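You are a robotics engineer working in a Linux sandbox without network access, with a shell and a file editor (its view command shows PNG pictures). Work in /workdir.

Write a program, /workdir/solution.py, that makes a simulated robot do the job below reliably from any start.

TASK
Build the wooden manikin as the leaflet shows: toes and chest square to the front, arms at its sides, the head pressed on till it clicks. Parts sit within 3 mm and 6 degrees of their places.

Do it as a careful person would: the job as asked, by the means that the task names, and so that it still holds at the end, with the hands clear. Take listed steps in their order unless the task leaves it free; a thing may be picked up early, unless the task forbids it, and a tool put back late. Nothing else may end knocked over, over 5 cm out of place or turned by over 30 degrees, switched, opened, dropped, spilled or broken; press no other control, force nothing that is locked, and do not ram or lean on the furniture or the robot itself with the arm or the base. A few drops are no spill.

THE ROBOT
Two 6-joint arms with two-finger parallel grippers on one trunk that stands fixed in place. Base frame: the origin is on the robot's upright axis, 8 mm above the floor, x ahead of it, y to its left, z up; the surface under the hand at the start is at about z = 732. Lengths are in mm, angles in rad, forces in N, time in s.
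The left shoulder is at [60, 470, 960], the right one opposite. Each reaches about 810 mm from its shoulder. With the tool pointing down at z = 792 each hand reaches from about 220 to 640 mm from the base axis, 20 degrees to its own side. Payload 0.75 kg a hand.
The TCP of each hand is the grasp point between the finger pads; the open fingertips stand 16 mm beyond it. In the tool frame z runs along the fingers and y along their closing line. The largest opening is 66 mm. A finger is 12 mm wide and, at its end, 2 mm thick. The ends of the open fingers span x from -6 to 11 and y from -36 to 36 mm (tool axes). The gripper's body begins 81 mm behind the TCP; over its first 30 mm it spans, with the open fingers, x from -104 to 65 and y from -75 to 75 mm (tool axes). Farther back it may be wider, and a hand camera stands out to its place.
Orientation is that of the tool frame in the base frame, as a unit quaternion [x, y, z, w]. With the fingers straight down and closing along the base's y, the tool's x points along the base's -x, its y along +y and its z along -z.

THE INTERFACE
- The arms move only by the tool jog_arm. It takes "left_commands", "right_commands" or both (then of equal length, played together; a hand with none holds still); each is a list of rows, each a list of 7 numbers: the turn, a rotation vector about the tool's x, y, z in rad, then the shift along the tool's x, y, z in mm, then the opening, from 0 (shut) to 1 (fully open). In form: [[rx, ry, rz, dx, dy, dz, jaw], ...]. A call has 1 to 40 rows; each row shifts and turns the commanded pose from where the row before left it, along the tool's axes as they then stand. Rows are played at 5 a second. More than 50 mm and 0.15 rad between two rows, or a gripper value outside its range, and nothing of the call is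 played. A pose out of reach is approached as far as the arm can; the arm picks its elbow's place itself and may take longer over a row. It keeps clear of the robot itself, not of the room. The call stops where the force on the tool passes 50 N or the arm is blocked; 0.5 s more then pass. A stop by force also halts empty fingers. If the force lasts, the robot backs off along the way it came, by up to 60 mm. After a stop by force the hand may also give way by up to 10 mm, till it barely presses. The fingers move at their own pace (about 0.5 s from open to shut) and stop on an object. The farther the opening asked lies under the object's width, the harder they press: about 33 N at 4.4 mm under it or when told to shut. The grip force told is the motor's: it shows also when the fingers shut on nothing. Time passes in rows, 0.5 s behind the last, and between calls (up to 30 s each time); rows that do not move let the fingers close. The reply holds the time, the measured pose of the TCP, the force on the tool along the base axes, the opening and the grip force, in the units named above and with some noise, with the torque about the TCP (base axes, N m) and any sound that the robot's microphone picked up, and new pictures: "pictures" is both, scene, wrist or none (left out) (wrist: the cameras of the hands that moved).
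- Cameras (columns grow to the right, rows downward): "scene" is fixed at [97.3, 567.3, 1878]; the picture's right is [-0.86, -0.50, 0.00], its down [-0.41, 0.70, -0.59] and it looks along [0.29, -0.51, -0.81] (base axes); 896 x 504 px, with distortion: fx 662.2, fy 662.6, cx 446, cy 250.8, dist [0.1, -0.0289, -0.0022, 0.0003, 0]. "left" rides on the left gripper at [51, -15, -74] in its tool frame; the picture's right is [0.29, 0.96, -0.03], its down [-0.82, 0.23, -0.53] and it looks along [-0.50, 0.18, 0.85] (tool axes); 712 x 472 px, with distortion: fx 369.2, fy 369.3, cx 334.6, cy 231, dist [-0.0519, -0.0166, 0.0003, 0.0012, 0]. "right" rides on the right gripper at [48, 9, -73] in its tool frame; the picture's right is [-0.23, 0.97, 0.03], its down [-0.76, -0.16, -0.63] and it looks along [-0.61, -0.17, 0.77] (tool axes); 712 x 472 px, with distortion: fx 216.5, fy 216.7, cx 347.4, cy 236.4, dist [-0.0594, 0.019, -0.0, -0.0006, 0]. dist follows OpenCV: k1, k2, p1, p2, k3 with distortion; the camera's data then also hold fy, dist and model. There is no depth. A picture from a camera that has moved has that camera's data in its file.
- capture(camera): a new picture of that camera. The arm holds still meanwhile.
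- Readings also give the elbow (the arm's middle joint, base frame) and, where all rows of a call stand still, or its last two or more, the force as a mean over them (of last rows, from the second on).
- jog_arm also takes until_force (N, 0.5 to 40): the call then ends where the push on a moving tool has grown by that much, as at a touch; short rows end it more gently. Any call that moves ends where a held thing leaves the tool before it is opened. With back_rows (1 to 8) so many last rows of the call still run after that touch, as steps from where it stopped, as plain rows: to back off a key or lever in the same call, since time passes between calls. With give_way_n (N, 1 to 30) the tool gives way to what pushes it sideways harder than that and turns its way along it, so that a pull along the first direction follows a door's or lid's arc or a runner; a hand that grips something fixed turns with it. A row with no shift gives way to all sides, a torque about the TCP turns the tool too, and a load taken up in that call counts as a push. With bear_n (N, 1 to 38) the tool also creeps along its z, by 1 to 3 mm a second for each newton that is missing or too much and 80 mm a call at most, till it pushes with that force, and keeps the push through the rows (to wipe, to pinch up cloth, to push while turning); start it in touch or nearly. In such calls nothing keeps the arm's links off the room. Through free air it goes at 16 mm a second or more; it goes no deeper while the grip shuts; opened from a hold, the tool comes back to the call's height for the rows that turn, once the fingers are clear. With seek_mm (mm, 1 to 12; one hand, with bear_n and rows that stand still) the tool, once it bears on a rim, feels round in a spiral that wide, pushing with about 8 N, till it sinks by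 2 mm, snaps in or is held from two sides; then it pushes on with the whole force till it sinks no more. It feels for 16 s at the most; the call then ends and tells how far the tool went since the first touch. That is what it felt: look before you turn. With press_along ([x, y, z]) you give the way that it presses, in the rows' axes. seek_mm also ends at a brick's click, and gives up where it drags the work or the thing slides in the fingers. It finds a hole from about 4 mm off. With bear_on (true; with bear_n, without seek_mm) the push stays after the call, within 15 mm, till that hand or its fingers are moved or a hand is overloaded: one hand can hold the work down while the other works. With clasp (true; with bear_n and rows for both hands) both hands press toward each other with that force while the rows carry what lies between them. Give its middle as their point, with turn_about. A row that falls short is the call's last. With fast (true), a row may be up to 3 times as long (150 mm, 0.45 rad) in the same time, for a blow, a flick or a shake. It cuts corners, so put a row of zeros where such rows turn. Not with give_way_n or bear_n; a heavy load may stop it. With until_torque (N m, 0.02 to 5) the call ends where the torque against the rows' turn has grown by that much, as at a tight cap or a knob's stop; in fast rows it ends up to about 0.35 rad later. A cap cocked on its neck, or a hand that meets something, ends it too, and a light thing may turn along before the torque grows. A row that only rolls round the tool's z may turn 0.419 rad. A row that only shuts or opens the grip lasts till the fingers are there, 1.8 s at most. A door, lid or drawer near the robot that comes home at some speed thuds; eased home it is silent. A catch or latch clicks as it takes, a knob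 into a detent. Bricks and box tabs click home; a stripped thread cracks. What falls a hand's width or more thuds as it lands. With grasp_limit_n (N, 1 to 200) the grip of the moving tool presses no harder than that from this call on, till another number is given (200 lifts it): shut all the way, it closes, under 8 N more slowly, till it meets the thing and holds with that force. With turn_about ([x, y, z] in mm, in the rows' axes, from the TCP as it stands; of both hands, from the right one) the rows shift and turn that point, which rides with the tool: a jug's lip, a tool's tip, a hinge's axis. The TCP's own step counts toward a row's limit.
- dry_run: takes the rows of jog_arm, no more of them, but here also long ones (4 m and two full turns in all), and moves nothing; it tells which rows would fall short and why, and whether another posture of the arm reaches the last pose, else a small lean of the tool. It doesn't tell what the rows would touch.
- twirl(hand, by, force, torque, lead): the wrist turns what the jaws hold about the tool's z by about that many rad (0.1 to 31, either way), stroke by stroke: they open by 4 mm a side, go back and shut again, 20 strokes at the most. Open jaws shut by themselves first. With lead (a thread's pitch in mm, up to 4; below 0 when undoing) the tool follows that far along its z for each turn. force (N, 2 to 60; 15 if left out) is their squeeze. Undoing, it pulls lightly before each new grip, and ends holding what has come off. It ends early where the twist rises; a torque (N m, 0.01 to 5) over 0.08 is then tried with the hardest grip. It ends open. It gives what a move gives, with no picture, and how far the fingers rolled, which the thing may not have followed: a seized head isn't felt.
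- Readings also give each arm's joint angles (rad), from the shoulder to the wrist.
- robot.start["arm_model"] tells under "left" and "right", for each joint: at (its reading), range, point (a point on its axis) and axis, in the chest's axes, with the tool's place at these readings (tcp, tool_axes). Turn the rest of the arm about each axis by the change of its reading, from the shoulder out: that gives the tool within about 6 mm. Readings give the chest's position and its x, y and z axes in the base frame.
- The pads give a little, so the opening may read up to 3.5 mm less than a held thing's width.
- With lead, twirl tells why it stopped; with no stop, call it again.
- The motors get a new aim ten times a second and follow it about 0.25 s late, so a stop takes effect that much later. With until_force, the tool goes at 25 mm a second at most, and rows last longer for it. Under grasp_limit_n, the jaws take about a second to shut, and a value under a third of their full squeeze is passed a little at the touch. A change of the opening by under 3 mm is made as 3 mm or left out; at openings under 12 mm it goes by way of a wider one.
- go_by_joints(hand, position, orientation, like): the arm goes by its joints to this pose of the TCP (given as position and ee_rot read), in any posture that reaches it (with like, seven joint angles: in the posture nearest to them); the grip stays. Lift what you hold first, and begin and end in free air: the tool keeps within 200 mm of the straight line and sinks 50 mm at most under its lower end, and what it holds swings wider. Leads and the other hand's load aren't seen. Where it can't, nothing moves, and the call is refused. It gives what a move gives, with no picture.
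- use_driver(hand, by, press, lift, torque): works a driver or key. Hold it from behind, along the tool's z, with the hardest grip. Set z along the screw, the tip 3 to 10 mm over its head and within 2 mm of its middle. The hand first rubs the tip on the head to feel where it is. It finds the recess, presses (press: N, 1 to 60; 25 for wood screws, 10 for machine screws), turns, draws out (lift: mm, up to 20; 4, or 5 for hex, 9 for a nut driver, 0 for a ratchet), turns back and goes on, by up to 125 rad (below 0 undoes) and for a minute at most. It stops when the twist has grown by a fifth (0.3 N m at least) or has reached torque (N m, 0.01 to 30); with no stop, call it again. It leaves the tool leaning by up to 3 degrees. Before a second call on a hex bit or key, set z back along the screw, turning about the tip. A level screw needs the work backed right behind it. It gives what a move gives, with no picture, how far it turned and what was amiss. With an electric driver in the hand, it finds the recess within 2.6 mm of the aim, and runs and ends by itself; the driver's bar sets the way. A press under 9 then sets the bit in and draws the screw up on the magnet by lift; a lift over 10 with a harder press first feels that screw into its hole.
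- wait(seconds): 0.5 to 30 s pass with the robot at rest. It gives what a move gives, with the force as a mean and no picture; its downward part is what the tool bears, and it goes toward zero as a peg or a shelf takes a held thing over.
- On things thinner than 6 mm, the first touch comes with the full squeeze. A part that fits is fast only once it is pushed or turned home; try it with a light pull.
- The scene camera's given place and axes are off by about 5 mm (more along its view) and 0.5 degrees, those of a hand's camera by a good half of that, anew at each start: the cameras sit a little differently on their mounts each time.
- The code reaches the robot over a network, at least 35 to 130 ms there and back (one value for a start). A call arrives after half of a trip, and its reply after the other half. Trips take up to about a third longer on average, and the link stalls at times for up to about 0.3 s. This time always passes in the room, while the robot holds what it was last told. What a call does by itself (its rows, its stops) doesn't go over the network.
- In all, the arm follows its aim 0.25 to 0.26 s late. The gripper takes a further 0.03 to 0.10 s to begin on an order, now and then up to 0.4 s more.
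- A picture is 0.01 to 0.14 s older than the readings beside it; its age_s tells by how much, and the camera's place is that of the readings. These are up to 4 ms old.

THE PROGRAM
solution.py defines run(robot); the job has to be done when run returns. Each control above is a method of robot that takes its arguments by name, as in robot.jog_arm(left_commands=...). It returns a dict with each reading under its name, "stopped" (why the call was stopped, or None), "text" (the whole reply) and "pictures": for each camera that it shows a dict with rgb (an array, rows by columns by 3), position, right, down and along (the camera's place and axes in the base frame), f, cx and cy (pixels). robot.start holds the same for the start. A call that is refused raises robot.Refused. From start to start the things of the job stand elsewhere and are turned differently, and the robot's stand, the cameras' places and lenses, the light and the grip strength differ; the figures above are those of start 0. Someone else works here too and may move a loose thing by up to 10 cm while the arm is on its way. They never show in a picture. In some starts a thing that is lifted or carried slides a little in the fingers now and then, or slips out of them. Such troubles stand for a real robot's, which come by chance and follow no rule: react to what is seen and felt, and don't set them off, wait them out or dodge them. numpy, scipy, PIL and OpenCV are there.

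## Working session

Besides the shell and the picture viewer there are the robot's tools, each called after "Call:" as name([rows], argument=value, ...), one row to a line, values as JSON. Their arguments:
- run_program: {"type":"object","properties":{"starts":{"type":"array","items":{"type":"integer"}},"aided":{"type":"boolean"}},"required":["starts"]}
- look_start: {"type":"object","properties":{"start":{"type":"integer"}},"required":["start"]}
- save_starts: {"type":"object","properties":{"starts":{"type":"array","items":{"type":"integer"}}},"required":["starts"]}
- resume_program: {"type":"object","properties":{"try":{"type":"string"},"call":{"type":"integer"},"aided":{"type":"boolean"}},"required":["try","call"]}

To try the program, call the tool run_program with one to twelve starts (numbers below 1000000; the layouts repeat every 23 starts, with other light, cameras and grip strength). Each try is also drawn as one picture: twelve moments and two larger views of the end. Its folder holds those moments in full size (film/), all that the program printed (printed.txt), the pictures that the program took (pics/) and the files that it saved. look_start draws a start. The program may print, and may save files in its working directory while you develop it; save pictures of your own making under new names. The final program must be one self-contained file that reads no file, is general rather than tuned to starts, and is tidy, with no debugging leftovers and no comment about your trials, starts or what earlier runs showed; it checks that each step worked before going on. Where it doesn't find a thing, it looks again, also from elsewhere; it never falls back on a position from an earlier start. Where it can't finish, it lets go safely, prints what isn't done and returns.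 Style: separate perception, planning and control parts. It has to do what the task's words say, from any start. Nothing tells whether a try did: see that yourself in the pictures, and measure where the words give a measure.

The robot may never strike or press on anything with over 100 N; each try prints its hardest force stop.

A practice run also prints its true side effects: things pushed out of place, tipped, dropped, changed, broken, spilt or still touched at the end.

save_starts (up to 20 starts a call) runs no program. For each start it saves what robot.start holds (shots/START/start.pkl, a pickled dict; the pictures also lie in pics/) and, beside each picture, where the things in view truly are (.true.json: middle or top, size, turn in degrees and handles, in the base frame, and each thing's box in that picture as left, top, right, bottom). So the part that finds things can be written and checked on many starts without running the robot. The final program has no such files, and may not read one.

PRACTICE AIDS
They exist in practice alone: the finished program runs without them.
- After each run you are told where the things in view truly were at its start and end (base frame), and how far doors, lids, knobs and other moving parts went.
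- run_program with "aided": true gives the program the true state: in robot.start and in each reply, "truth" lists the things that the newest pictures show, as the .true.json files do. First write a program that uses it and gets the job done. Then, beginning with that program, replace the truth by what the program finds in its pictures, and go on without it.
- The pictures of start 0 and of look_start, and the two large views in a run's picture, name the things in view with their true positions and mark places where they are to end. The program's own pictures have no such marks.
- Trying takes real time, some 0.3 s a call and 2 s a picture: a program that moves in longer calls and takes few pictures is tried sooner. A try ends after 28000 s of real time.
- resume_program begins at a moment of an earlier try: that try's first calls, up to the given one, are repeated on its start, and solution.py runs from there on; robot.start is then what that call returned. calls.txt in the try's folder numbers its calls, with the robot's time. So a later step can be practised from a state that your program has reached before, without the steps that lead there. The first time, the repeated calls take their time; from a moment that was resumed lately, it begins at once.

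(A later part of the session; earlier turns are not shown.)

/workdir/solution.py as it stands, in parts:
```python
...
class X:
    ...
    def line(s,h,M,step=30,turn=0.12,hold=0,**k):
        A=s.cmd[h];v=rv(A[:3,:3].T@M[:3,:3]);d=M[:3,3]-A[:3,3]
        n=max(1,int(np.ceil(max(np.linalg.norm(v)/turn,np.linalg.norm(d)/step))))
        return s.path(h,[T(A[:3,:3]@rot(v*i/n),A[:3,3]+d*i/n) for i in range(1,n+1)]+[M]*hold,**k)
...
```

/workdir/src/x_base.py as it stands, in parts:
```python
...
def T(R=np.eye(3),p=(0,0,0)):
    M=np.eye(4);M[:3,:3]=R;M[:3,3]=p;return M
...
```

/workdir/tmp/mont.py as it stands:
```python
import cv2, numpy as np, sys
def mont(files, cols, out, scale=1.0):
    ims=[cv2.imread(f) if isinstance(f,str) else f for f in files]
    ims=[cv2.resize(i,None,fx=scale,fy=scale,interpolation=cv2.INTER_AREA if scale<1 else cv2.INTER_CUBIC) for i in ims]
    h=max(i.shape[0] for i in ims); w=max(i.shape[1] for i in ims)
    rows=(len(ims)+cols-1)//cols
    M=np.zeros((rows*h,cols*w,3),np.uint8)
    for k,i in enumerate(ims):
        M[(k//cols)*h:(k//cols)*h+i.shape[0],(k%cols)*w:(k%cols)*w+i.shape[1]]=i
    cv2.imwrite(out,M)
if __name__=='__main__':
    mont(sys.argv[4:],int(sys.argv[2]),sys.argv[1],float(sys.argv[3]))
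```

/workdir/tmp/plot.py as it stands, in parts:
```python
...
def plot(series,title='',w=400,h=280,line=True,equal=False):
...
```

```bash
cd /workdir && mkdir -p old && mv src/e?.py old/ && cat > src/00_head.py <<'E'
"""Builds the wooden manikin with two arms.

The program calibrates both arms from their own pictures, finds the board, the plinth and the
parts by fitting their shapes to those pictures, and then threads one part after the other onto
its pin while the free hand watches from the side.

Sections: geometry, kinematics, shapes, perception, planning, control, the job.
Lengths are in mm and angles in rad; a pose is a 4 x 4 matrix in the base frame.
"""
import itertools
from dataclasses import dataclass, field

import cv2
import numpy as np
from scipy import ndimage
from scipy.spatial.transform import Rotation

SIDES = ("left", "right")
UP = np.array([0.0, 0.0, 1.0])
DEG = np.pi / 180


class Trouble(Exception):
    """A step did not work out; the message tells what was seen or felt."""


# ======================================================================================
# Geometry
# ======================================================================================

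def unit(v):
    v = np.asarray(v, float)
    return v / np.maximum(np.linalg.norm(v, axis=-1, keepdims=True), 1e-12)


def length(v):
    return np.linalg.norm(v, axis=-1)


def angle_between(a, b):
    return np.arccos(np.clip(np.sum(unit(a) * unit(b), axis=-1), -1, 1))


def wrap(angle, period=2 * np.pi):
    return (angle + period / 2) % period - period / 2


def about(axis, angle):
    """Rotation matrices about the coordinate axis 0, 1 or 2."""
    angle = np.asarray(angle, float)
    i, j = (axis + 1) % 3, (axis + 2) % 3
    out = np.zeros(angle.shape + (3, 3))
    out[..., axis, axis] = 1
    out[..., i, i] = out[..., j, j] = np.cos(angle)
    out[..., j, i] = np.sin(angle)
    out[..., i, j] = -np.sin(angle)
    return out


def rotation(vector):
    return cv2.Rodrigues(np.array(vector, float))[0]


def rotation_vector(matrix):
    return Rotation.from_matrix(matrix).as_rotvec()


def swing(a, b):
    """The smallest rotation that takes direction a to direction b."""
    return rotation(unit(np.cross(a, b)) * angle_between(a, b))


def pose_of(turn=np.eye(3), place=(0, 0, 0)):
    turn, place = np.asarray(turn, float), np.asarray(place, float)
    out = np.zeros(np.broadcast_shapes(turn.shape[:-2], place.shape[:-1]) + (4, 4))
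    out[..., :3, :3], out[..., :3, 3], out[..., 3, 3] = turn, place, 1
    return out


def shift(offset):
    return pose_of(place=offset)


def spin(angle):
    return pose_of(about(2, angle))


def inverse(pose):
    back = np.swapaxes(pose[..., :3, :3], -1, -2)
    return pose_of(back, -(back @ pose[..., :3, 3:])[..., 0])


def apply(pose, points):
    """Points given in a pose's frame, in the outer frame; a stack of poses gives a stack."""
    if pose.ndim == 2:
        return points @ pose[:3, :3].T + pose[:3, 3]
    return points @ np.swapaxes(pose[..., :3, :3], -1, -2) + pose[..., None, :3, 3]


def nudged(pose, twist):
    """A pose turned about its own origin and shifted, both in base axes."""
    return pose_of(rotation(twist[:3]) @ pose[:3, :3], pose[:3, 3] + twist[3:])


def twist_between(start, end):
    return np.r_[rotation_vector(end[:3, :3] @ start[:3, :3].T), end[:3, 3] - start[:3, 3]]


def heading(pose):
    return np.arctan2(pose[1, 0], pose[0, 0])


def straight_line(start, end, step, turn=0.05):
    """Poses from just after start to end, at most one step and one turn apart."""
    twist = twist_between(start, end)
    count = max(1, int(np.ceil(max(length(twist[3:]) / step, length(twist[:3]) / turn))))
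    return np.array([nudged(start, twist * (k + 1) / count) for k in range(count)])


E
cat > src/10_kinematics.py <<'E'
# ======================================================================================
# Kinematics
# ======================================================================================

class Chain:
    """One arm: waist, shoulder, elbow and a three-joint wrist.

    Joint values are those that the motors read. The true angles differ from them by constant
    offsets, which the calibration finds; "read" poses leave them out, as the robot itself does.
    """
    MOTORS = [0, 1, 3, 4, 5, 6]

    def __init__(self, model, chest):
        points = np.array(model["point"], float) + chest
        hand = np.sign(model["axis"][0][2])
        self.signs = np.array([hand, 1, 1, hand, 1, hand])
        self.low, self.high = np.sort(np.array(model["range"])[self.MOTORS].T * self.signs, axis=0)
        self.shoulder = points[1]
        self.upper = length(points[3] - points[1])
        self.fore = length(points[5] - points[3])
        self.tool = length(np.array(model["tcp"]) + chest - points[5])
        self.crank = model["at"][3] - angle_between(points[3] - points[1], points[5] - points[3])
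        self.offsets = np.zeros(6)

    def from_reading(self, angles):
        return np.array(angles, float)[self.MOTORS] * self.signs

    def to_reading(self, q):
        return np.insert(q * self.signs, 2, 0.0).tolist()

    def elbow_and_wrist(self, q):
        waist = about(2, q[..., 0])
        elbow = self.shoulder + self.upper * (waist @ about(1, q[..., 1] + self.crank))[..., 2]
        return elbow, elbow + self.fore * (waist @ about(1, q[..., 1] + q[..., 2]))[..., 2]

    def read_pose(self, q):
        turn = (about(2, q[..., 0]) @ about(1, q[..., 1] + q[..., 2])
                @ about(2, q[..., 3]) @ about(1, q[..., 4]) @ about(2, q[..., 5]))
        return pose_of(turn, self.elbow_and_wrist(q)[1] + self.tool * turn[..., 2])

    def pose(self, q):
        return self.read_pose(q + self.offsets)

    def jacobian(self, q, point):
        """Turn of the tool and shift of a point that rides on it, for each joint (6 x 6)."""
        elbow, wrist = self.elbow_and_wrist(q)
        waist = about(2, q[0])
        rolled = waist @ about(1, q[1] + q[2]) @ about(2, q[3])
        axes = np.array([UP, waist[:, 1], waist[:, 1], rolled[:, 2], rolled[:, 1],
                         (rolled @ about(1, q[4]))[:, 2]])
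        pivots = np.array([self.shoulder, self.shoulder, elbow, wrist, wrist, wrist])
        return np.vstack([axes.T, np.cross(axes, point - pivots).T])

    def solve_read(self, pose, bend):
        """Joint values for read poses, with the wrist bent to one side (+1 or -1); else NaN."""
        wrist = pose[..., :3, 3] - self.tool * pose[..., :3, 2] - self.shoulder
        cosine = (length(wrist) ** 2 - self.upper ** 2 - self.fore ** 2) / (2 * self.upper * self.fore)
        fold = np.where(np.abs(cosine) < 1, np.arccos(np.clip(cosine, -1, 1)), np.nan)
        waist = np.arctan2(wrist[..., 1], wrist[..., 0])
        shoulder = (np.arctan2(length(wrist[..., :2]), wrist[..., 2]) - self.crank
                    - np.arctan2(self.fore * np.sin(fold), self.upper + self.fore * np.cos(fold)))
        elbow = fold + self.crank
        rest = np.swapaxes(about(2, waist) @ about(1, shoulder + elbow), -1, -2) @ pose[..., :3, :3]
        return np.stack([waist, shoulder, elbow,
                         np.arctan2(bend * rest[..., 1, 2], bend * rest[..., 0, 2]),
                         bend * np.arccos(np.clip(rest[..., 2, 2], -1, 1)),
                         np.arctan2(bend * rest[..., 2, 1], -bend * rest[..., 2, 0])], axis=-1)

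    def solve(self, pose, bend):
        return self.solve_read(pose, bend) - self.offsets

    def solve_near(self, pose, q):
        """The solution for one pose that lies nearest to q."""
        return min((self.solve(pose, bend) for bend in (1, -1)), key=lambda s: np.abs(s - q).sum())

    def within_limits(self, q, margin=0.06):
        stretched = q[..., 2] < self.crank + 0.22 + margin
        return np.all((q > self.low + margin) & (q < self.high - margin), axis=-1) & ~stretched


E
cat > src/50_control.py <<'E'
# ======================================================================================
# Control
# ======================================================================================

class Arm:
    """Moves one arm in joint space and makes up for the sag and friction of its joints."""
    ROW_SHIFT, ROW_TURN, ROWS = 46.0, 0.14, 40

    def __init__(self, rig, side):
        self.rig, self.side = rig, side
        start = rig.robot.start
        self.chain = Chain(start["arm_model"][side], np.array(start["chest position"], float))
        self.take_reading(start)
        self.jaw = float(np.clip(self.width / FULL_OPENING, 0, 1))
        self.way = np.ones(6)       # the direction in which each joint last moved
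        self.aim = None             # joint values of the commanded pose, when known
        self.mount = None           # the camera's pose on the tool

    def take_reading(self, reply):
        """Merges the coarse joint angles with the finer reading of the tool's pose."""
        side = self.side
        q = self.chain.from_reading(reply[f"{side}_joint angles"])
        read = pose_of(Rotation.from_quat(reply[f"{side}_ee_rot"]).as_matrix(), reply[f"{side}_position"])
        weight = 1 / np.repeat([7e-4, 0.1], 3)
        rows = np.vstack([weight[:, None] * self.chain.jacobian(q, read[:3, 3]), np.eye(6) / 6e-4])
        gap = np.r_[weight * twist_between(self.chain.read_pose(q), read), np.zeros(6)]
        self.q = q + np.linalg.lstsq(rows, gap, rcond=None)[0]
        self.width = reply[f"{side}_grip_width"]
        self.force = np.array(reply.get(f"{side}_mean force", reply[f"{side}_ft_force"]), float)

    @property
    def pose(self):
        return self.chain.pose(self.q)

    def lead(self, q, way):
        """How far the command has to be ahead of joints that move in the given directions."""
        load = 6.4 * np.sin(q[1] + self.chain.crank) + 3.4 * np.sin(q[1] + q[2])
        sag = np.array([0, 2.3 + 3.25 * load, 6.5, 0.5, 1.5, 0])
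        friction = np.array([2.4, 7.2 + 1.85 * abs(load), 7.5, 3.5, 4.0, 3.0])
        return (way * friction - sag) * 1e-3

    def anchor(self, q):
        """Goes to q by the robot's own joint move, after which the commanded pose is known."""
        self.way = np.where(np.abs(q - self.q) > 0.01, np.sign(q - self.q), 0)
        aim = q + self.lead(q, self.way)
        pose = self.chain.read_pose(aim)
        self.aim = None
        self.rig.call("go_by_joints", hand=self.side, position=pose[:3, 3].tolist(),
                      orientation=Rotation.from_matrix(pose[:3, :3]).as_quat().tolist(),
                      like=self.chain.to_reading(aim))
        self.aim = aim

    def send(self, aims, **options):
        """Plays joint commands as rows, split up where they are too far apart for one row."""
        rows, last = [], self.aim
        for aim in aims:
            twist = twist_between(self.chain.read_pose(last), self.chain.read_pose(aim))
            count = 1 + int(max(length(twist[3:]) / self.ROW_SHIFT, length(twist[:3]) / self.ROW_TURN))
            poses = self.chain.read_pose(np.linspace(last, aim, count + 1))
            steps = inverse(poses[:-1]) @ poses[1:]
            rows += np.c_[rotation_vector(steps[:, :3, :3]), steps[:, :3, 3], [self.jaw] * count].tolist()
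            last = aim
        for first in range(0, len(rows), self.ROWS):
            reply = self.rig.call("jog_arm", **{f"{self.side}_commands": rows[first:first + self.ROWS]}, **options)
            if reply["stopped"]:
                self.aim, self.way = self.q.copy(), np.zeros(6)
                raise Trouble(f"the {self.side} arm {reply['stopped']}")
        self.aim = last

    def follow(self, path, take_up=False):
        """Leads the joints through the given values.

        With take_up, joints that turn back first get a row of their own to overcome friction.
        """
        aims, last = [], self.q
        stray = self.aim - self.q - self.lead(self.q, self.way)
        for q in path:
            way = np.where(np.abs(q - last) > 1e-6, np.sign(q - last), self.way)
            stray = stray * np.exp(-np.abs(q - last).max() / 0.02)
            stray = np.where(way == self.way, stray, 0.0)
            if take_up and np.any(way[1:3] != self.way[1:3]):
                aims.append(last + self.lead(last, 0.8 * way) + stray)
            aims.append(q + self.lead(q, way) + stray)
            self.way, last = way, q
        self.send(aims)

    def travel(self, waypoints):
        """Moves through free air, straight in joint space from one waypoint to the next."""
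        path, last = [], self.q
        for q in waypoints:
            path += list(np.linspace(last, q, 2 + int(np.abs(q - last).max() / 0.07))[1:])
            last = q
        self.follow(path + [last])
        if np.abs(self.q - last).max() > 0.3:
            self.anchor(last)

    def slide(self, goal, step=3.0):
        """Moves the tool along a straight line."""
        path = [self.q]
        for pose in straight_line(self.pose, goal, step):
            path.append(self.chain.solve_near(pose, path[-1]))
        path = np.array(path)
        if not self.chain.within_limits(path, 0.0).all() or np.abs(np.diff(path, axis=0)).max() > 0.5:
            raise Trouble(f"the {self.side} arm cannot follow a straight line there")
        idle = np.abs(path - self.q).max(axis=0) < 8e-4
        path[:, idle] = self.q[idle]
        self.follow(path[1:], take_up=True)

    def miss(self, goal, point, axis):
        """How far a point of the tool is from its goal: across the axis, along it, and the turn."""
        gap = apply(goal, point) - apply(self.pose, point)
        along = gap @ axis
        return length(gap - along * axis), abs(along), length(twist_between(self.pose, goal)[:3])

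    def settle(self, goal, point=(0, 0, 0), axis=UP, within=(0.5, 1.0, 0.012), tries=10):
        """Creeps to a pose in small steps, sparing joints that would have to turn back."""
        point = np.asarray(point, float)
        weight = np.zeros((6, 6))
        weight[:3, :3] = np.eye(3) / within[2]
        weight[3:, 3:] = np.eye(3) / within[0] + np.outer(axis, axis) * (1 / within[1] - 1 / within[0])
        for _ in range(tries):
            if np.all(np.less(self.miss(goal, point, axis), within)):
                return True
            here = apply(self.pose, point)
            gap = weight @ np.r_[twist_between(self.pose, goal)[:3], apply(goal, point) - here]
            self.follow([self.q + self.best_step(weight @ self.chain.jacobian(self.q + self.chain.offsets, here), gap)])
        return np.all(np.less(self.miss(goal, point, axis), within))

    def best_step(self, effect, gap):
        """The joint step that leaves the least error, counting how roughly each joint answers."""
        onward, back = np.full(6, 5e-4), np.array([1.2, 4.0, 3.0, 1.5, 1.5, 1.5]) * 1e-3
        best = (np.inf, None)
        for moving in itertools.product((False, True), repeat=6):
            moving = np.array(moving)
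            if moving.any():
                step = np.zeros(6)
                step[moving] = np.linalg.lstsq(effect[:, moving], gap, rcond=None)[0]
                rough = moving * (np.where(step * self.way > 0, onward, back) + 0.05 * np.abs(step))
                cost = np.sum((gap - effect @ step) ** 2) + np.sum((effect * rough) ** 2)
                best = min(best, (cost, step), key=lambda entry: entry[0])
        return best[1]

    def set_jaw(self, width, force=200):
        self.jaw = float(np.clip(width / FULL_OPENING, 0, 1))
        self.send([self.aim, self.aim], grasp_limit_n=force)


class Rig:
    """The robot: both arms, the cameras and the microphone."""

    def __init__(self, robot):
        self.robot = robot
        self.arms = {side: Arm(self, side) for side in SIDES}
        self.heard = ""

    def call(self, name, **arguments):
        try:
            reply = getattr(self.robot, name)(**arguments)
        except self.robot.Refused as refusal:
            raise Trouble(f"{name} was refused: {refusal}") from refusal
        if "left_position" in reply:
            for arm in self.arms.values():
                arm.take_reading(reply)
        return reply

    def other(self, arm):
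        return self.arms[SIDES[1 - SIDES.index(arm.side)]]

    def look(self, arm):
        view = View(self.call("capture", camera=arm.side)["pictures"][arm.side], arm.side, arm.q, arm.width)
        if arm.mount is not None:
            view.place_on(arm.chain, arm.mount)
        return view


E
cat > src/20_shapes.py <<'E'
FULL_OPENING = 66.0
E
cat > src/30_views.py <<'E'
# ======================================================================================
# Perception: pictures and calibration
# ======================================================================================

class View:
    """A picture with its lens and the pose from which it was taken."""

    def __init__(self, picture, side, q=None, width=None):
        self.rgb = np.ascontiguousarray(picture["rgb"], np.uint8)
        self.side, self.q, self.width = side, q, width
        self.f = float(picture["f"])
        self.focal = np.array([self.f, picture.get("fy", self.f)])
        self.centre = np.array([picture["cx"], picture["cy"]], float)
        self.dist = np.array(picture.get("dist", np.zeros(5)), float)
        axes = np.array([picture["right"], picture["down"], picture["along"]], float).T
        self.told = pose_of(Rotation.from_matrix(axes).as_matrix(), picture["position"])
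        self.pose, self.tool = self.told, None

    def place_on(self, chain, mount):
        self.tool = chain.pose(self.q)
        self.pose = self.tool @ mount

    @property
    def eye(self):
        return self.pose[:3, 3]

    def to_pixels(self, local):
        """Pixels of points in the camera's frame; points beside or behind it land far outside."""
        flat = local[..., :2] / np.maximum(local[..., 2:], 1e-3)
        x, y = flat[..., 0], flat[..., 1]
        r2 = np.minimum(x * x + y * y, self.widest ** 2)
        k1, k2, p1, p2, k3 = self.dist.tolist()
        radial = 1 + r2 * (k1 + r2 * (k2 + r2 * k3))
        skew = np.clip(2 * (p1 * y + p2 * x), -0.05, 0.05)
        bent = np.stack([x * (radial + skew) + p2 * r2, y * (radial + skew) + p1 * r2], axis=-1)
        return np.clip(bent * self.focal.astype(bent.dtype) + self.centre.astype(bent.dtype), -3e4, 3e4)

    @functools.cached_property
    def lens_table(self):
        """Undistorted and distorted radii, as far as the lens model rises."""
        radius = np.linspace(0, 4, 2001)
        k1, k2, _, _, k3 = self.dist
        bent = radius * (1 + k1 * radius ** 2 + k2 * radius ** 4 + k3 * radius ** 6)
        count = np.argmax(np.r_[np.diff(bent) < 0.25 * radius[1], True]) + 1
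        return radius[:count], bent[:count]

    @property
    def widest(self):
        return float(self.lens_table[0][-1])

    def project(self, points):
        return self.to_pixels(apply(inverse(self.pose).astype(points.dtype), points))

    def local_rays(self, pixels):
        bent = (np.asarray(pixels, float) - self.centre) / self.focal
        radius, table = self.lens_table
        wanted = bent
        for _ in range(3):
            flat = unit(wanted) * np.interp(length(wanted), table, radius)[..., None]
            rays = np.concatenate([flat, np.ones_like(flat[..., :1])], axis=-1)
            wanted = wanted + bent - (self.to_pixels(rays) - self.centre) / self.focal
        return unit(rays)

    def rays(self, pixels):
        return self.local_rays(pixels) @ self.pose[:3, :3].T

    def shows(self, pixels, border=3):
        """Which pixels lie inside the picture, where the lens model holds."""
        rows, columns = self.rgb.shape[:2]
        inside = np.all((pixels >= border) & (pixels < [columns - border, rows - border]), axis=-1)
        return inside & (length((pixels - self.centre) / self.focal) < 0.97 * self.lens_table[1][-1])


def find_features(view):
    """Rays and descriptors of the picture's corners and blobs, leaving out the black robot."""
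    bright = cv2.erode((cv2.blur(view.rgb.max(axis=2), (5, 5)) > 75).astype(np.uint8), np.ones((3, 3)))
    robot = cv2.morphologyEx(1 - bright, cv2.MORPH_OPEN, np.ones((17, 17)))
    sift = cv2.SIFT_create(1000, contrastThreshold=0.025, enable_precise_upscale=True)
    keys, codes = sift.detectAndCompute(cv2.cvtColor(view.rgb, cv2.COLOR_RGB2GRAY),
                                        1 - cv2.dilate(robot, np.ones((13, 13))))
    if len(keys) < 2:
        return np.zeros((0, 3)), np.zeros((0, 128), np.float32)
    pixels = np.array([key.pt for key in keys])
    keep = view.shows(pixels)
    return view.local_rays(pixels[keep]), np.sqrt(codes / codes.sum(axis=1, keepdims=True))[keep]


def match_views(views):
    """For features seen twice: the two views' numbers and the rays in each camera's frame."""
    features = [find_features(view) for view in views]
    found = []
    for i, j in itertools.combinations(range(len(views)), 2):
        likeness = features[i][1] @ features[j][1].T
        if min(likeness.shape) < 2:
            continue
        own, partner = np.arange(len(likeness)), likeness.argmax(axis=1)
        best, mutual = likeness[own, partner], likeness.argmax(axis=0)[partner] == own
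        likeness[own, partner] = 0
        good = mutual & (1 - best < 0.55 * (1 - likeness.max(axis=1)))
        if good.sum() >= 12:
            found.append((np.full(good.sum(), i), np.full(good.sum(), j),
                          features[i][0][good], features[j][0][partner[good]]))
    if not found:
        raise Trouble("the pictures share no features")
    return [np.concatenate(column) for column in zip(*found)]


def calibrate(views, chains):
    """Finds the joints' offsets and the cameras' mounts at which the rays to each feature meet.

    Sets the offsets and the views' poses. Returns the mounts and the features' places.
    """
    first, second, rays_a, rays_b = match_views(views)
    focal = np.array([view.f for view in views])
    told = {}
    for side, chain in chains.items():
        mounts = np.array([inverse(chain.read_pose(v.q)) @ v.told for v in views if v.side == side])
        told[side] = pose_of(Rotation.from_matrix(mounts[:, :3, :3]).mean().as_matrix(), mounts[:, :3, 3].mean(axis=0))
    spread = np.tile([0.015, 0.012, 0.015, 0.06, 0.015, 0.06] + [0.004] * 3 + [3.0] * 3, len(chains))

    def mounts_for(values):
        return {side: nudged(told[side], own[6:]) for side, own in zip(chains, values.reshape(-1, 12))}

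    def lines(values):
        mounts = mounts_for(values)
        for chain, own in zip(chains.values(), values.reshape(-1, 12)):
            chain.offsets = own[:6].copy()
        for view in views:
            view.place_on(chains[view.side], mounts[view.side])
        poses = np.array([view.pose for view in views])
        return (poses[first, :3, 3], np.einsum("nij,nj->ni", poses[first, :3, :3], rays_a),
                poses[second, :3, 3], np.einsum("nij,nj->ni", poses[second, :3, :3], rays_b))

    def misses(values):
        eye_a, a, eye_b, b = lines(values)
        across_a, across_b = np.cross(eye_b - eye_a, a), np.cross(eye_b - eye_a, b)
        scale = np.hypot(length(across_b) / focal[first], length(across_a) / focal[second])
        return np.sum(across_a * b, axis=1) / np.maximum(scale, 0.05)

    values = np.zeros(len(spread))
    for tolerance in (20, 10, 5, 3, 2, 1, 0.7, 0.5, 0.5, 0.5, 0.5):
        miss = misses(values)
        slope = np.stack([misses(values + 1e-3 * row) - miss for row in np.diag(spread)], axis=1) * 1e3
        weight = 0.25 / (tolerance * (1 + (miss / tolerance) ** 2)) ** 2
        values -= spread * np.linalg.solve((slope.T * weight) @ slope + np.eye(len(spread)),
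                                           (slope.T * weight) @ miss + values / spread)
    meeting = np.abs(misses(values)) < 0.5
    if meeting.mean() < 0.3:
        raise Trouble("the pictures do not agree on the arms' calibration")
    return mounts_for(values), landmarks(*(part[meeting] for part in lines(values)))


def landmarks(eye_a, a, eye_b, b):
    """Places at which several well-spread pairs of rays meet."""
    normal = np.cross(a, b)
    reach = np.sum(np.cross(eye_b - eye_a, b) * normal, axis=1) / np.maximum(length(normal) ** 2, 1e-9)
    points = (eye_a + reach[:, None] * a)[(length(normal) > 0.15) & (reach > 100) & (reach < 1200)]
    _, cell, count = np.unique(np.floor(points / 8), axis=0, return_inverse=True, return_counts=True)
    means = np.stack([np.bincount(cell, column) / count for column in points.T], axis=1)
    return means[count >= 4]


E
sed -i 's/^import itertools/import functools\nimport itertools/' src/00_head.py
cat > build.sh <<'E'
#!/bin/bash
# build.sh [extra files...]  -> solution.py ; also lib.py without extras
cd /workdir; cat src/[0-9]*.py > tmp/lib.py; cat src/[0-9]*.py "$@" > solution.py; python3 -c "import ast;ast.parse(open('/workdir/solution.py').read())"
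E
chmod +x build.sh; ./build.sh
cat > tmp/t_cal.py <<'E'
import sys,pickle,time; sys.path.insert(0,'/workdir/tmp')
from lib import *
np.set_printoptions(precision=2,suppress=True,linewidth=170)
rng=np.random.default_rng(0)
for s in(1,12,17):
    D=pickle.load(open(f'/workdir/runs/009_start{s}/data.pkl','rb'))[1:]
    st=pickle.load(open(f'/workdir/shots/{s}/start.pkl','rb'))
    ch={h:Chain(st['arm_model'][h],np.array(st['chest position'])) for h in SIDES}
    V=[View(d[3],d[0],(ch[d[0]].solve_near(d[1],d[2]))) for d in D]
    P=pose_of(about(2,rng.uniform(-1.3,1.3,400))@about(1,np.pi/2+rng.uniform(.6,1.4,400)),rng.uniform([300,-300,780],[600,150,950],(400,3)))
    Q={h:ch[h].solve(P,1) for h in SIDES};Q={h:Q[h][ch[h].within_limits(Q[h])] for h in SIDES}
    t=time.time();m,L=calibrate(V[::2]+V[1::4],ch);print(s,time.time()-t,len(L),[ch[h].offsets*1000 for h in SIDES],ch['left'].crank,ch['left'].tool)
    ref={h:ch[h].pose(Q[h]) for h in SIDES};refc={h:ref[h]@m[h] for h in SIDES}
    for k in range(3):
        sub=[V[i] for i in np.r_[rng.choice(40,14,False),40+rng.choice(40,14,False)]]
        t=time.time();m,L=calibrate(sub,ch)
        A=np.concatenate([ref[h][:,:3,3] for h in SIDES]);B=np.concatenate([ch[h].pose(Q[h])[:,:3,3] for h in SIDES])
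        Ac=np.concatenate([apply(refc[h],np.array([[0,0,100.]]))[:,0] for h in SIDES]);Bc=np.concatenate([apply(ch[h].pose(Q[h])@m[h],np.array([[0,0,100.]]))[:,0] for h in SIDES])
        R=Rotation.align_vectors(Ac-Ac.mean(0),Bc-Bc.mean(0))[0]
        f=lambda X:R.apply(X-Bc.mean(0))+Ac.mean(0)
        print('  ',round(time.time()-t,1),len(L),'raw',np.sqrt(np.mean((A-B)**2,0)),'tcp',np.sqrt(np.mean((A-f(B))**2,0)),'cam',np.sqrt(np.mean((Ac-f(Bc))**2,0)))
E
python3 tmp/t_cal.py
```

```text
1 9.348253011703491 1300 [array([ 11.48,   4.92,  -3.35, -23.99,   8.46, -12.18]), array([ 3.8 ,  6.76, -2.98, -5.28, -7.58, 40.1 ])] 0.19598291765875697 199.7259622582901
   2.9 545 raw [0.27 0.38 0.74] tcp [0.31 0.33 0.53] cam [0.23 0.24 0.17]
   2.7 447 raw [0.65 0.46 0.65] tcp [0.89 0.2  0.54] cam [0.27 0.63 0.46]
   2.9 539 raw [0.56 0.22 0.34] tcp [0.27 0.22 0.3 ] cam [0.38 0.53 0.39]
12 8.555711269378662 1171 [array([ -6.28,   7.41,  -3.5 ,  -6.97, -19.06, -64.37]), array([ 10.09,   8.42,  -2.44, -52.35,   5.4 , -37.64])] 0.19595928595185408 199.71684956457736
   2.7 290 raw [0.65 0.56 0.41] tcp [0.62 0.19 1.17] cam [0.3  0.4  0.13]
   2.7 358 raw [0.23 0.32 1.28] tcp [0.33 0.28 0.67] cam [0.37 0.57 0.19]
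   2.8 430 raw [0.46 0.25 0.92] tcp [0.43 0.24 0.43] cam [0.42 0.39 0.2 ]
17 9.14669418334961 1404 [array([-1.05,  1.54, -4.86, -5.36, -0.13, 86.6 ]), array([ 21.8 ,   2.09,  -3.05, -69.41,   0.98,  41.69])] 0.1958843181014016 199.71815140342156
   2.6 507 raw [0.23 0.59 1.07] tcp [0.21 0.32 0.32] cam [0.19 0.49 0.29]
   2.9 555 raw [0.35 0.64 0.58] tcp [0.57 0.27 0.4 ] cam [0.26 0.36 0.17]
   2.9 524 raw [0.34 0.18 0.28] tcp [0.19 0.26 0.42] cam [0.31 0.36 0.13]
```

```bash
cd /workdir && cat > src/dev_common.py <<'E'
import pickle, time
np.set_printoptions(precision=2,suppress=True,linewidth=170)
def toolpose(p,az,pit,roll=0): return pose_of(about(2,az)@about(1,np.pi/2+pit)@about(2,roll),p)
def parkq(arm): return arm.chain.solve(toolpose([330,arm.chain.shoulder[1],1080],0,1.4),1)
def dev_survey(rig,n=18):
    rng=np.random.default_rng(0);views=[]
    for arm in rig.arms.values(): arm.anchor(parkq(arm))
    for h,arm in rig.arms.items():
        mount=inverse(pose_of(Rotation.from_quat(rig.robot.start[h+'_ee_rot']).as_matrix(),rig.robot.start[h+'_position']))@View(rig.robot.start['pictures'][h],h).told
        Q=[]
        while len(Q)<n:
            p=np.array([rng.uniform(220,520),rng.uniform(-380,230),rng.uniform(980,1080)])
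            d=p-arm.chain.shoulder;az=np.arctan2(d[1],d[0])+rng.uniform(-1.2,1.2)
            M=toolpose(p,az,np.radians(rng.uniform(55,105)),rng.uniform(-.6,.6));q=arm.chain.solve(M,1)
            C=M@mount;v=unit(np.array([550,-80,760])-C[:3,3])
            if arm.chain.within_limits(q) and q[4]>.3 and q[2]>.6 and v@C[:3,2]>0.8: Q.append(q)
        while Q:
            q=Q.pop(int(np.argmin([np.abs(q-arm.q).sum() for q in Q])))
            arm.travel([q]);views.append(rig.look(arm))
        arm.travel([parkq(arm)])
    m,L=calibrate(views,{h:a.chain for h,a in rig.arms.items()})
    for h in SIDES: rig.arms[h].mount=m[h]
    return views,L
def dump(name,obj):
    def conv(o):
        if isinstance(o,(list,tuple)): return [conv(a) for a in o]
        if isinstance(o,dict): return {k:conv(v) for k,v in o.items()}
        if isinstance(o,(View,Chain)): return {'__c':type(o).__name__,**{k:v for k,v in o.__dict__.items() if isinstance(o,Chain) or k in('rgb','side','q','width','f','focal','centre','dist','told','pose','tool')}}
        return o
    pickle.dump(conv(obj),open(name,'wb'))
E
cat > src/e7.py <<'E'
def run(robot):
    rig=Rig(robot);views,L=dev_survey(rig)
    l,r=rig.arms['left'],rig.arms['right']
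    dump('survey.pkl',(views,L,{h:(a.chain,a.mount) for h,a in rig.arms.items()}))
    rng=np.random.default_rng(0)
    for k in range(8):
        M=toolpose(rng.uniform([330,-200,1020],[450,-50,1060]),rng.uniform(0,1.6),rng.uniform(.7,1.1))
        q=min((r.chain.solve(M,b) for b in(1,-1)),key=lambda q:abs(q[3]))
        r.travel([q]);o=[q,np.array(r.miss(M,np.zeros(3),UP))]
        for j in range(4):
            M=shift([0,0,-8])@M;r.slide(M);o.append(round(r.miss(M,np.zeros(3),UP)[0],2))
        for j in range(3):
            M=shift([*rng.normal(0,1,2),-1])@M;e=[]
            for i in range(12):
                ok=r.settle(M,within=(.3,1,.015),tries=1);e.append(r.miss(M,np.zeros(3),UP)[0])
                if ok:break
            o.append(np.round(e,1))
        print(*o)
    r.travel([parkq(r)])
    data=[]
    for (rp,raz,rpit),(lp,laz,lpit),jaw in[(([400,-110,1130],0.3,.62),([520,-120,1080],-1.25,0.1),66),(([430,-110,1100],0.3,.62),([470,-120,1070],-1.25,0.1),66),(([430,-110,1100],0.3,.62),([470,-120,1070],-1.25,0.1),20),(([380,-150,1160],0.6,.62),([470,-50,1040],-.9,1.0),66),(([380,-170,1130],0.9,.62),([420,-80,1080],-1.9,0.2),66)]:
        r.anchor(r.chain.solve(toolpose(rp,raz,rpit),1))
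        q=l.chain.solve(toolpose(lp,laz,lpit),1);q[5]=-2.9
        l.anchor(q);l.set_jaw(jaw)
        for a in np.linspace(-2.9,2.9,16):
            q[5]=a;l.travel([q.copy()]);data.append((rig.look(r),l.pose,l.width,l.q))
        data.append((rig.look(l),l.pose,l.width,l.q))
    dump('data.pkl',data)
E
./build.sh src/dev_common.py src/e7.py
cat > tmp/dev.py <<'E'
import sys,pickle,time,glob,os; sys.path.insert(0,'/workdir/tmp')
from lib import *
import lib
from plot import plot,mont
np.set_printoptions(precision=2,suppress=True,linewidth=170)
def load(name):
    def conv(o):
        if isinstance(o,list): return [conv(a) for a in o]
        if isinstance(o,dict):
            if '__c' in o:
                v=object.__new__(getattr(lib,o['__c']));v.__dict__.update({k:conv(a) for k,a in o.items()});return v
            return {k:conv(v) for k,v in o.items()}
        return o
    return conv(pickle.load(open(name,'rb')))
E
```

```text
(no output)
```

Call:
run_program(starts=[1])

```text
start 1: the program crashed; ended at 420 s after 411 calls; force stops 0; side effects: none; picture: runs/011_start1/film.png
truly, at the start (base frame, mm): manikin plinth middle [384.0, -97.0, 815.0], turned 15.0 degrees; manikin shin middle [473.0, 130.0, 769.0], turned -47.0 degrees; manikin thigh middle [611.0, -51.0, 770.0], turned 177.0 degrees; manikin shin middle [651.0, -255.0, 769.0], turned 41.0 degrees; manikin thigh middle [543.0, -220.0, 770.0], turned 155.0 degrees; hip block middle [502.0, -105.0, 795.0], turned -15.0 degrees; waist ball middle [507.0, -251.0, 748.0], turned 93.0 degrees; chest block middle [368.0, 220.0, 754.0], turned 156.0 degrees; manikin arm middle [589.0, 182.0, 808.0], turned -85.0 degrees; manikin arm middle [598.0, -218.0, 808.0], turned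 -85.0 degrees; manikin head middle [560.0, -153.0, 751.0], turned -38.0 degrees; teal t-shirt middle [711.0, -439.0, 766.0], its own corners (two of the hem, then the upper outer ends) [[651.0, -446.0, 735.0], [704.0, -437.0, 735.0], [753.0, -536.0, 735.0], [655.0, -365.0, 735.0]], the middle of its top edge [796.0, -441.0, 737.0], 19% lying open; manikin board middle [513.0, -37.0, 799.0], turned -86.0 degrees; shirt basket middle [709.0, -450.0, 759.0], turned -86.0 degrees
truly, at the end (base frame, mm): manikin plinth middle [384.0, -97.0, 815.0], turned 15.0 degrees; manikin shin middle [473.0, 130.0, 769.0], turned -47.0 degrees; manikin thigh middle [611.0, -51.0, 770.0], turned 177.0 degrees; manikin shin middle [651.0, -255.0, 769.0], turned 41.0 degrees; manikin thigh middle [543.0, -220.0, 770.0], turned 155.0 degrees; hip block middle [502.0, -105.0, 795.0], turned -15.0 degrees; waist ball middle [507.0, -251.0, 748.0], turned 93.0 degrees; chest block middle [368.0, 220.0, 754.0], turned 156.0 degrees; manikin arm middle [589.0, 182.0, 808.0], turned -85.0 degrees; manikin arm middle [598.0, -218.0, 808.0], turned -85.0 degrees; manikin head middle [560.0, -153.0, 751.0], turned -38.0 degrees; manikin board middle [513.0, -37.0, 799.0], turned -86.0 degrees; manikin leaflet middle [786.0, -6.0, 863.0], turned -84.0 degrees
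.12 1.42 0.7 0.92 [1.2 0.8 0.7 0.8 1.1 0.7 0.8 0.5 0.8 0.6 0.  1.4] [0.1 0.1 0.1 0.2 0.2 0.2 0.2 0.2 0.5 0.4 0.2 0.5] [1.2 0.9 0.6 0.7 0.6 0.6 0.8 0.5 0.2 0.3 0.  0.1]
[ 0.86  0.06  1.82  0.23  0.44 -0.34] [0.71 1.68 0.01] 0.74 0.85 0.96 1.09 [1.4 0.1] [0.8 1.2 1.2 1.  1.  1.  1.  1.  1.  1.  1.  1. ] [1.5 1.  1.4 0.8 1.6 0.8 0.9 1.  0.3]
[ 1.08 -0.1   1.94 -0.79  0.77  1.12] [0.88 1.15 0.01] 2.29 1.94 0.77 0.36 [0.9 0.4 0.4 0.4 0.3 0.6 0.4 0.4 0.4 0.4 0.4 0.3] [0.5 0.5 0.5 0.4 0.4 0.4 0.4 0.2 0.4 0.8 0.6 0.6] [1.  0.3 0.5 1.3 0.9 0.8 0.6 0.7 0.7 0.6 0.6 0.5]
[ 1.14  0.25  1.45 -0.55  1.13  1.09] [3.38 0.38 0.01] 0.58 0.79 0.74 0.69 [0.6 0.9 0.5 0.8 0.4 0.7 1.8 1.4 1.3 0.8 0.8 0.8] [0.8 0.9 0.4 1.3 1.4 0.3 0.5 0.3 1.2 1.1 0.9 1. ] [1.6 1.1 1.  1.  1.5 0.9 0.9 0.7 1.7 1.3 0.6 1.1]
[ 0.87  0.13  1.57 -0.01  0.89 -0.01] [1.8  0.92 0.01] 1.7 1.19 1.08 1.02 [0.4 0.1 0.5 0.6 0.9 0.8 0.8 0.4 0.3] [0.7 0.8 0.5 1.1 1.1 0.9 1.2 1.  0.8 0.4 0.4 0.4] [1.  0.4 0.3 0.9 1.8 1.  0.5 0.6 0.7 0.2 1.2 0.6]
Traceback (most recent call last):
  File "solution.py", line 521, in call
    reply = getattr(self.robot, name)(**arguments)
Refused: it found no way there; nothing moved

The above exception was the direct cause of the following exception:

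Traceback (most recent call last):
  File "solution.py", line 590, in run
    r.anchor(r.chain.solve(toolpose(rp,raz,rpit),1))
    ~~~~~~~~^^^^^^^^^^^^^^^^^^^^^^^^^^^^^^^^^^^^^^^^
  File "solution.py", line 411, in anchor
    self.rig.call("go_by_joints", hand=self.side, position=pose[:3, 3].tolist(),
    ~~~~~~~~~~~~~^^^^^^^^^^^^^^^^^^^^^^^^^^^^^^^^^^^^^^^^^^^^^^^^^^^^^^^^^^^^^^^
  File "solution.py", line 523, in call
    raise Trouble(f"{name} was refused: {refusal}") from refusal
<run_path>.Trouble: go_by_joints was refused: it found no way there; nothing moved
```

```bash
cd /workdir && cat > src/e8.py <<'E'
def run(robot):
    rig=Rig(robot)
    for arm in rig.arms.values(): arm.anchor(parkq(arm))
    r=rig.arms['right'];data=[]
    q0=r.chain.solve(toolpose([400,-150,1030],1.2,.9),1)
    for name,v,d,rows in[('all',[1,1,-1,1,1,1],.2,1),('all',[1,1,-1,1,1,1],.5,1),('all',[1,1,-1,1,1,1],1,1),('all',[1,1,-1,1,1,1],2,1),('all',[1,1,-1,1,1,1],2,10),('all',[1,1,-1,1,1,1],4,1),('q0',[1,0,0,0,0,0],.5,1),('q4',[0,0,0,0,1,0],1,1),('q3',[0,0,0,1,0,0],1,1)]:
        v=np.array(v,float)
        r.travel([q0-.05*v]);r.travel([q0])
        for i in range(45):
            r.send([r.aim+v*d*1e-3*(k+1)/rows for k in range(rows)])
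            data.append((f'{name} {d} {rows}',r.aim.copy(),r.q.copy(),r.force,r.chain.read_pose(r.aim),r.pose))
    dump('data.pkl',data)
E
./build.sh src/dev_common.py src/e8.py
```

```text
(no output)
```

Call:
run_program(starts=[0])

```text
start 0: the program ran to its end; ended at 413 s after 425 calls; force stops 0; side effects: none; picture: runs/012_start0/film.png
truly, at the start (base frame, mm): manikin plinth middle [421.0, -61.0, 818.0], turned -104.0 degrees; manikin shin middle [391.0, 151.0, 761.0], turned -43.0 degrees; manikin thigh middle [598.0, 37.0, 772.0], turned 158.0 degrees; manikin shin middle [454.0, -206.0, 771.0], turned 115.0 degrees; manikin thigh middle [604.0, -185.0, 772.0], turned 153.0 degrees; hip block middle [536.0, 5.0, 798.0], turned 74.0 degrees; waist ball middle [519.0, 92.0, 750.0], turned -75.0 degrees; chest block middle [532.0, 179.0, 767.0], turned -41.0 degrees; manikin arm middle [636.0, 127.0, 811.0], turned -99.0 degrees; manikin arm middle [552.0, -270.0, 811.0], turned -99.0 degrees; manikin head middle [558.0, -166.0, 765.0], turned 160.0 degrees; manikin board middle [511.0, -72.0, 802.0], turned -99.0 degrees
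truly, at the end (base frame, mm): manikin plinth middle [421.0, -61.0, 818.0], turned -104.0 degrees; manikin shin middle [391.0, 151.0, 761.0], turned -43.0 degrees; manikin thigh middle [598.0, 37.0, 772.0], turned 158.0 degrees; manikin shin middle [454.0, -206.0, 771.0], turned 115.0 degrees; manikin thigh middle [604.0, -185.0, 772.0], turned 153.0 degrees; hip block middle [536.0, 5.0, 798.0], turned 74.0 degrees; waist ball middle [519.0, 92.0, 750.0], turned -75.0 degrees; chest block middle [532.0, 179.0, 767.0], turned -41.0 degrees; manikin arm middle [636.0, 127.0, 811.0], turned -99.0 degrees; manikin arm middle [552.0, -270.0, 811.0], turned -99.0 degrees; manikin head middle [558.0, -166.0, 765.0], turned 160.0 degrees; manikin board middle [511.0, -72.0, 802.0], turned -99.0 degrees; manikin leaflet middle [802.0, -135.0, 865.0], turned -96.0 degrees
```

```bash
cd /workdir && python3 - <<'E'
import sys; sys.path.insert(0,'tmp')
from dev import *
D=load('runs/012_start0/data.pkl')
ims=[]
for n in dict.fromkeys(d[0] for d in D):
    E=[d for d in D if d[0]==n]
    e=np.array([about(2,d[2][0]).T@(d[5][:3,3]-d[4][:3,3]) for d in E]);e-=e.mean(0)
    ims.append(plot([(np.arange(len(e)),e[:,j]+3*j) for j in range(3)],n+' rad,lat,z',w=480,h=260))
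    print(n,e.std(0),np.diff(e,axis=0).std(0),np.diff([d[2]-d[1] for d in E],axis=0).std(0)*1000)
mont(ims,3,'tmp/m1.png')
E
```

```text
all 0.2 1 [0.73 0.85 0.64] [0.23 0.36 0.19] [0.79 0.86 0.82 1.12 0.64 0.97]
all 0.5 1 [0.64 0.51 0.81] [0.15 0.43 0.47] [0.94 1.18 0.73 1.69 1.47 1.45]
all 1 1 [0.7  0.52 0.83] [0.31 0.56 0.42] [1.3  1.43 2.02 1.71 2.32 2.61]
all 2 1 [0.54 0.59 0.71] [0.39 0.61 0.62] [1.69 1.88 2.69 2.86 3.04 2.72]
all 2 10 [2.77 1.42 3.42] [0.52 0.77 0.77] [1.76 1.92 2.93 3.88 2.81 3.06]
all 4 1 [1.04 0.84 0.67] [0.56 0.77 0.59] [1.98 2.49 3.36 4.96 3.74 4.93]
q0 0.5 1 [0.38 0.64 1.15] [0.18 0.37 0.22] [0.93 0.29 0.65 1.23 0.83 2.51]
q4 1 1 [0.61 0.38 0.46] [0.48 0.28 0.35] [0.37 0.17 0.59 3.32 3.05 3.76]
q3 1 1 [0.26 0.38 0.25] [0.24 0.34 0.28] [0.48 0.28 0.25 3.46 1.33 2.58]
```

View /workdir/tmp/m1.png

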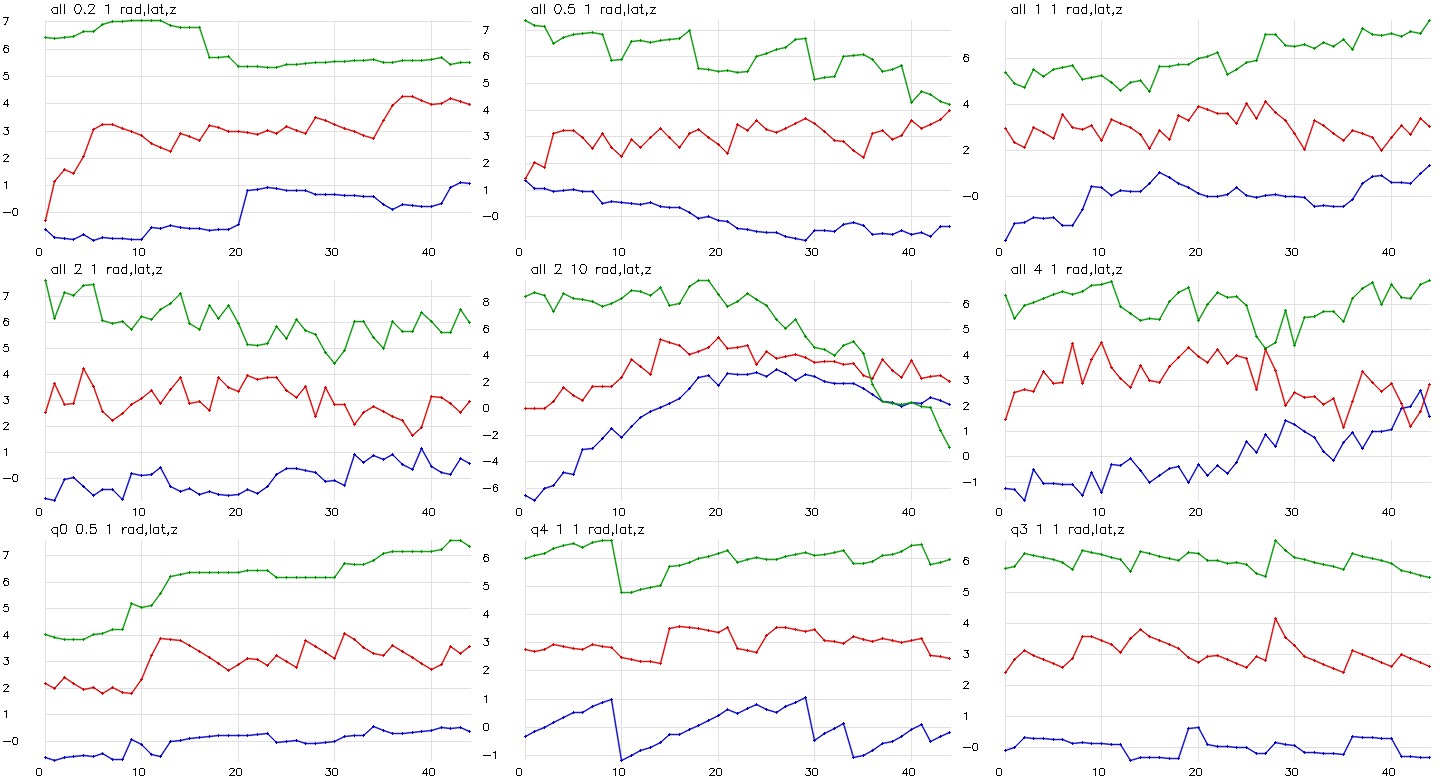

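```bash
cd /workdir && python3 - <<'E'
import sys; sys.path.insert(0,'tmp')
from dev import *
D=load('runs/012_start0/data.pkl')
st=pickle.load(open(f'/workdir/shots/0/start.pkl','rb'))
ch=Chain(st['arm_model']['right'],np.array(st['chest position']))
ims=[]
for n in('q0 0.5 1','q4 1 1','q3 1 1'):
    E=[d for d in D if d[0]==n]
    q=np.array([d[2] for d in E]);q=(q-q[0])*1000
    ims.append(plot([(np.arange(len(q)),q[:,j]) for j in range(6)],n,w=480,h=300))
E=[d for d in D if d[0]=='all 2 10']
A=np.concatenate([np.linspace(a[1],b[1],11)[:-1] for a,b in zip(E,E[1:])]+[[E[-1][1]]]);P=ch.read_pose(A)
S=inverse(P[:-1])@P[1:]
e=np.array([(d[5][:3,3]-d[4][:3,3]) for d in E]);e-=e[0]
ims.append(plot([(np.arange(len(e)),e[:,j]) for j in range(3)],'obs xyz',w=480,h=300))
for mode in 'ab':
    M=P[0].copy();out=[M]
    for s in S:
        s=s.copy()
        if mode=='a': s[:3,3]=np.round(s[:3,3],1)
        M=M@s
        if mode=='b': M[:3,3]=np.round(M[:3,3],1)
        out.append(M)
    e=(np.array(out)-P)[::10,:3,3]
    ims.append(plot([(np.arange(len(e)),e[:,j]) for j in range(3)],mode,w=480,h=300))
mont(ims,3,'tmp/m1.png')
E
```

```text
(no output)
```

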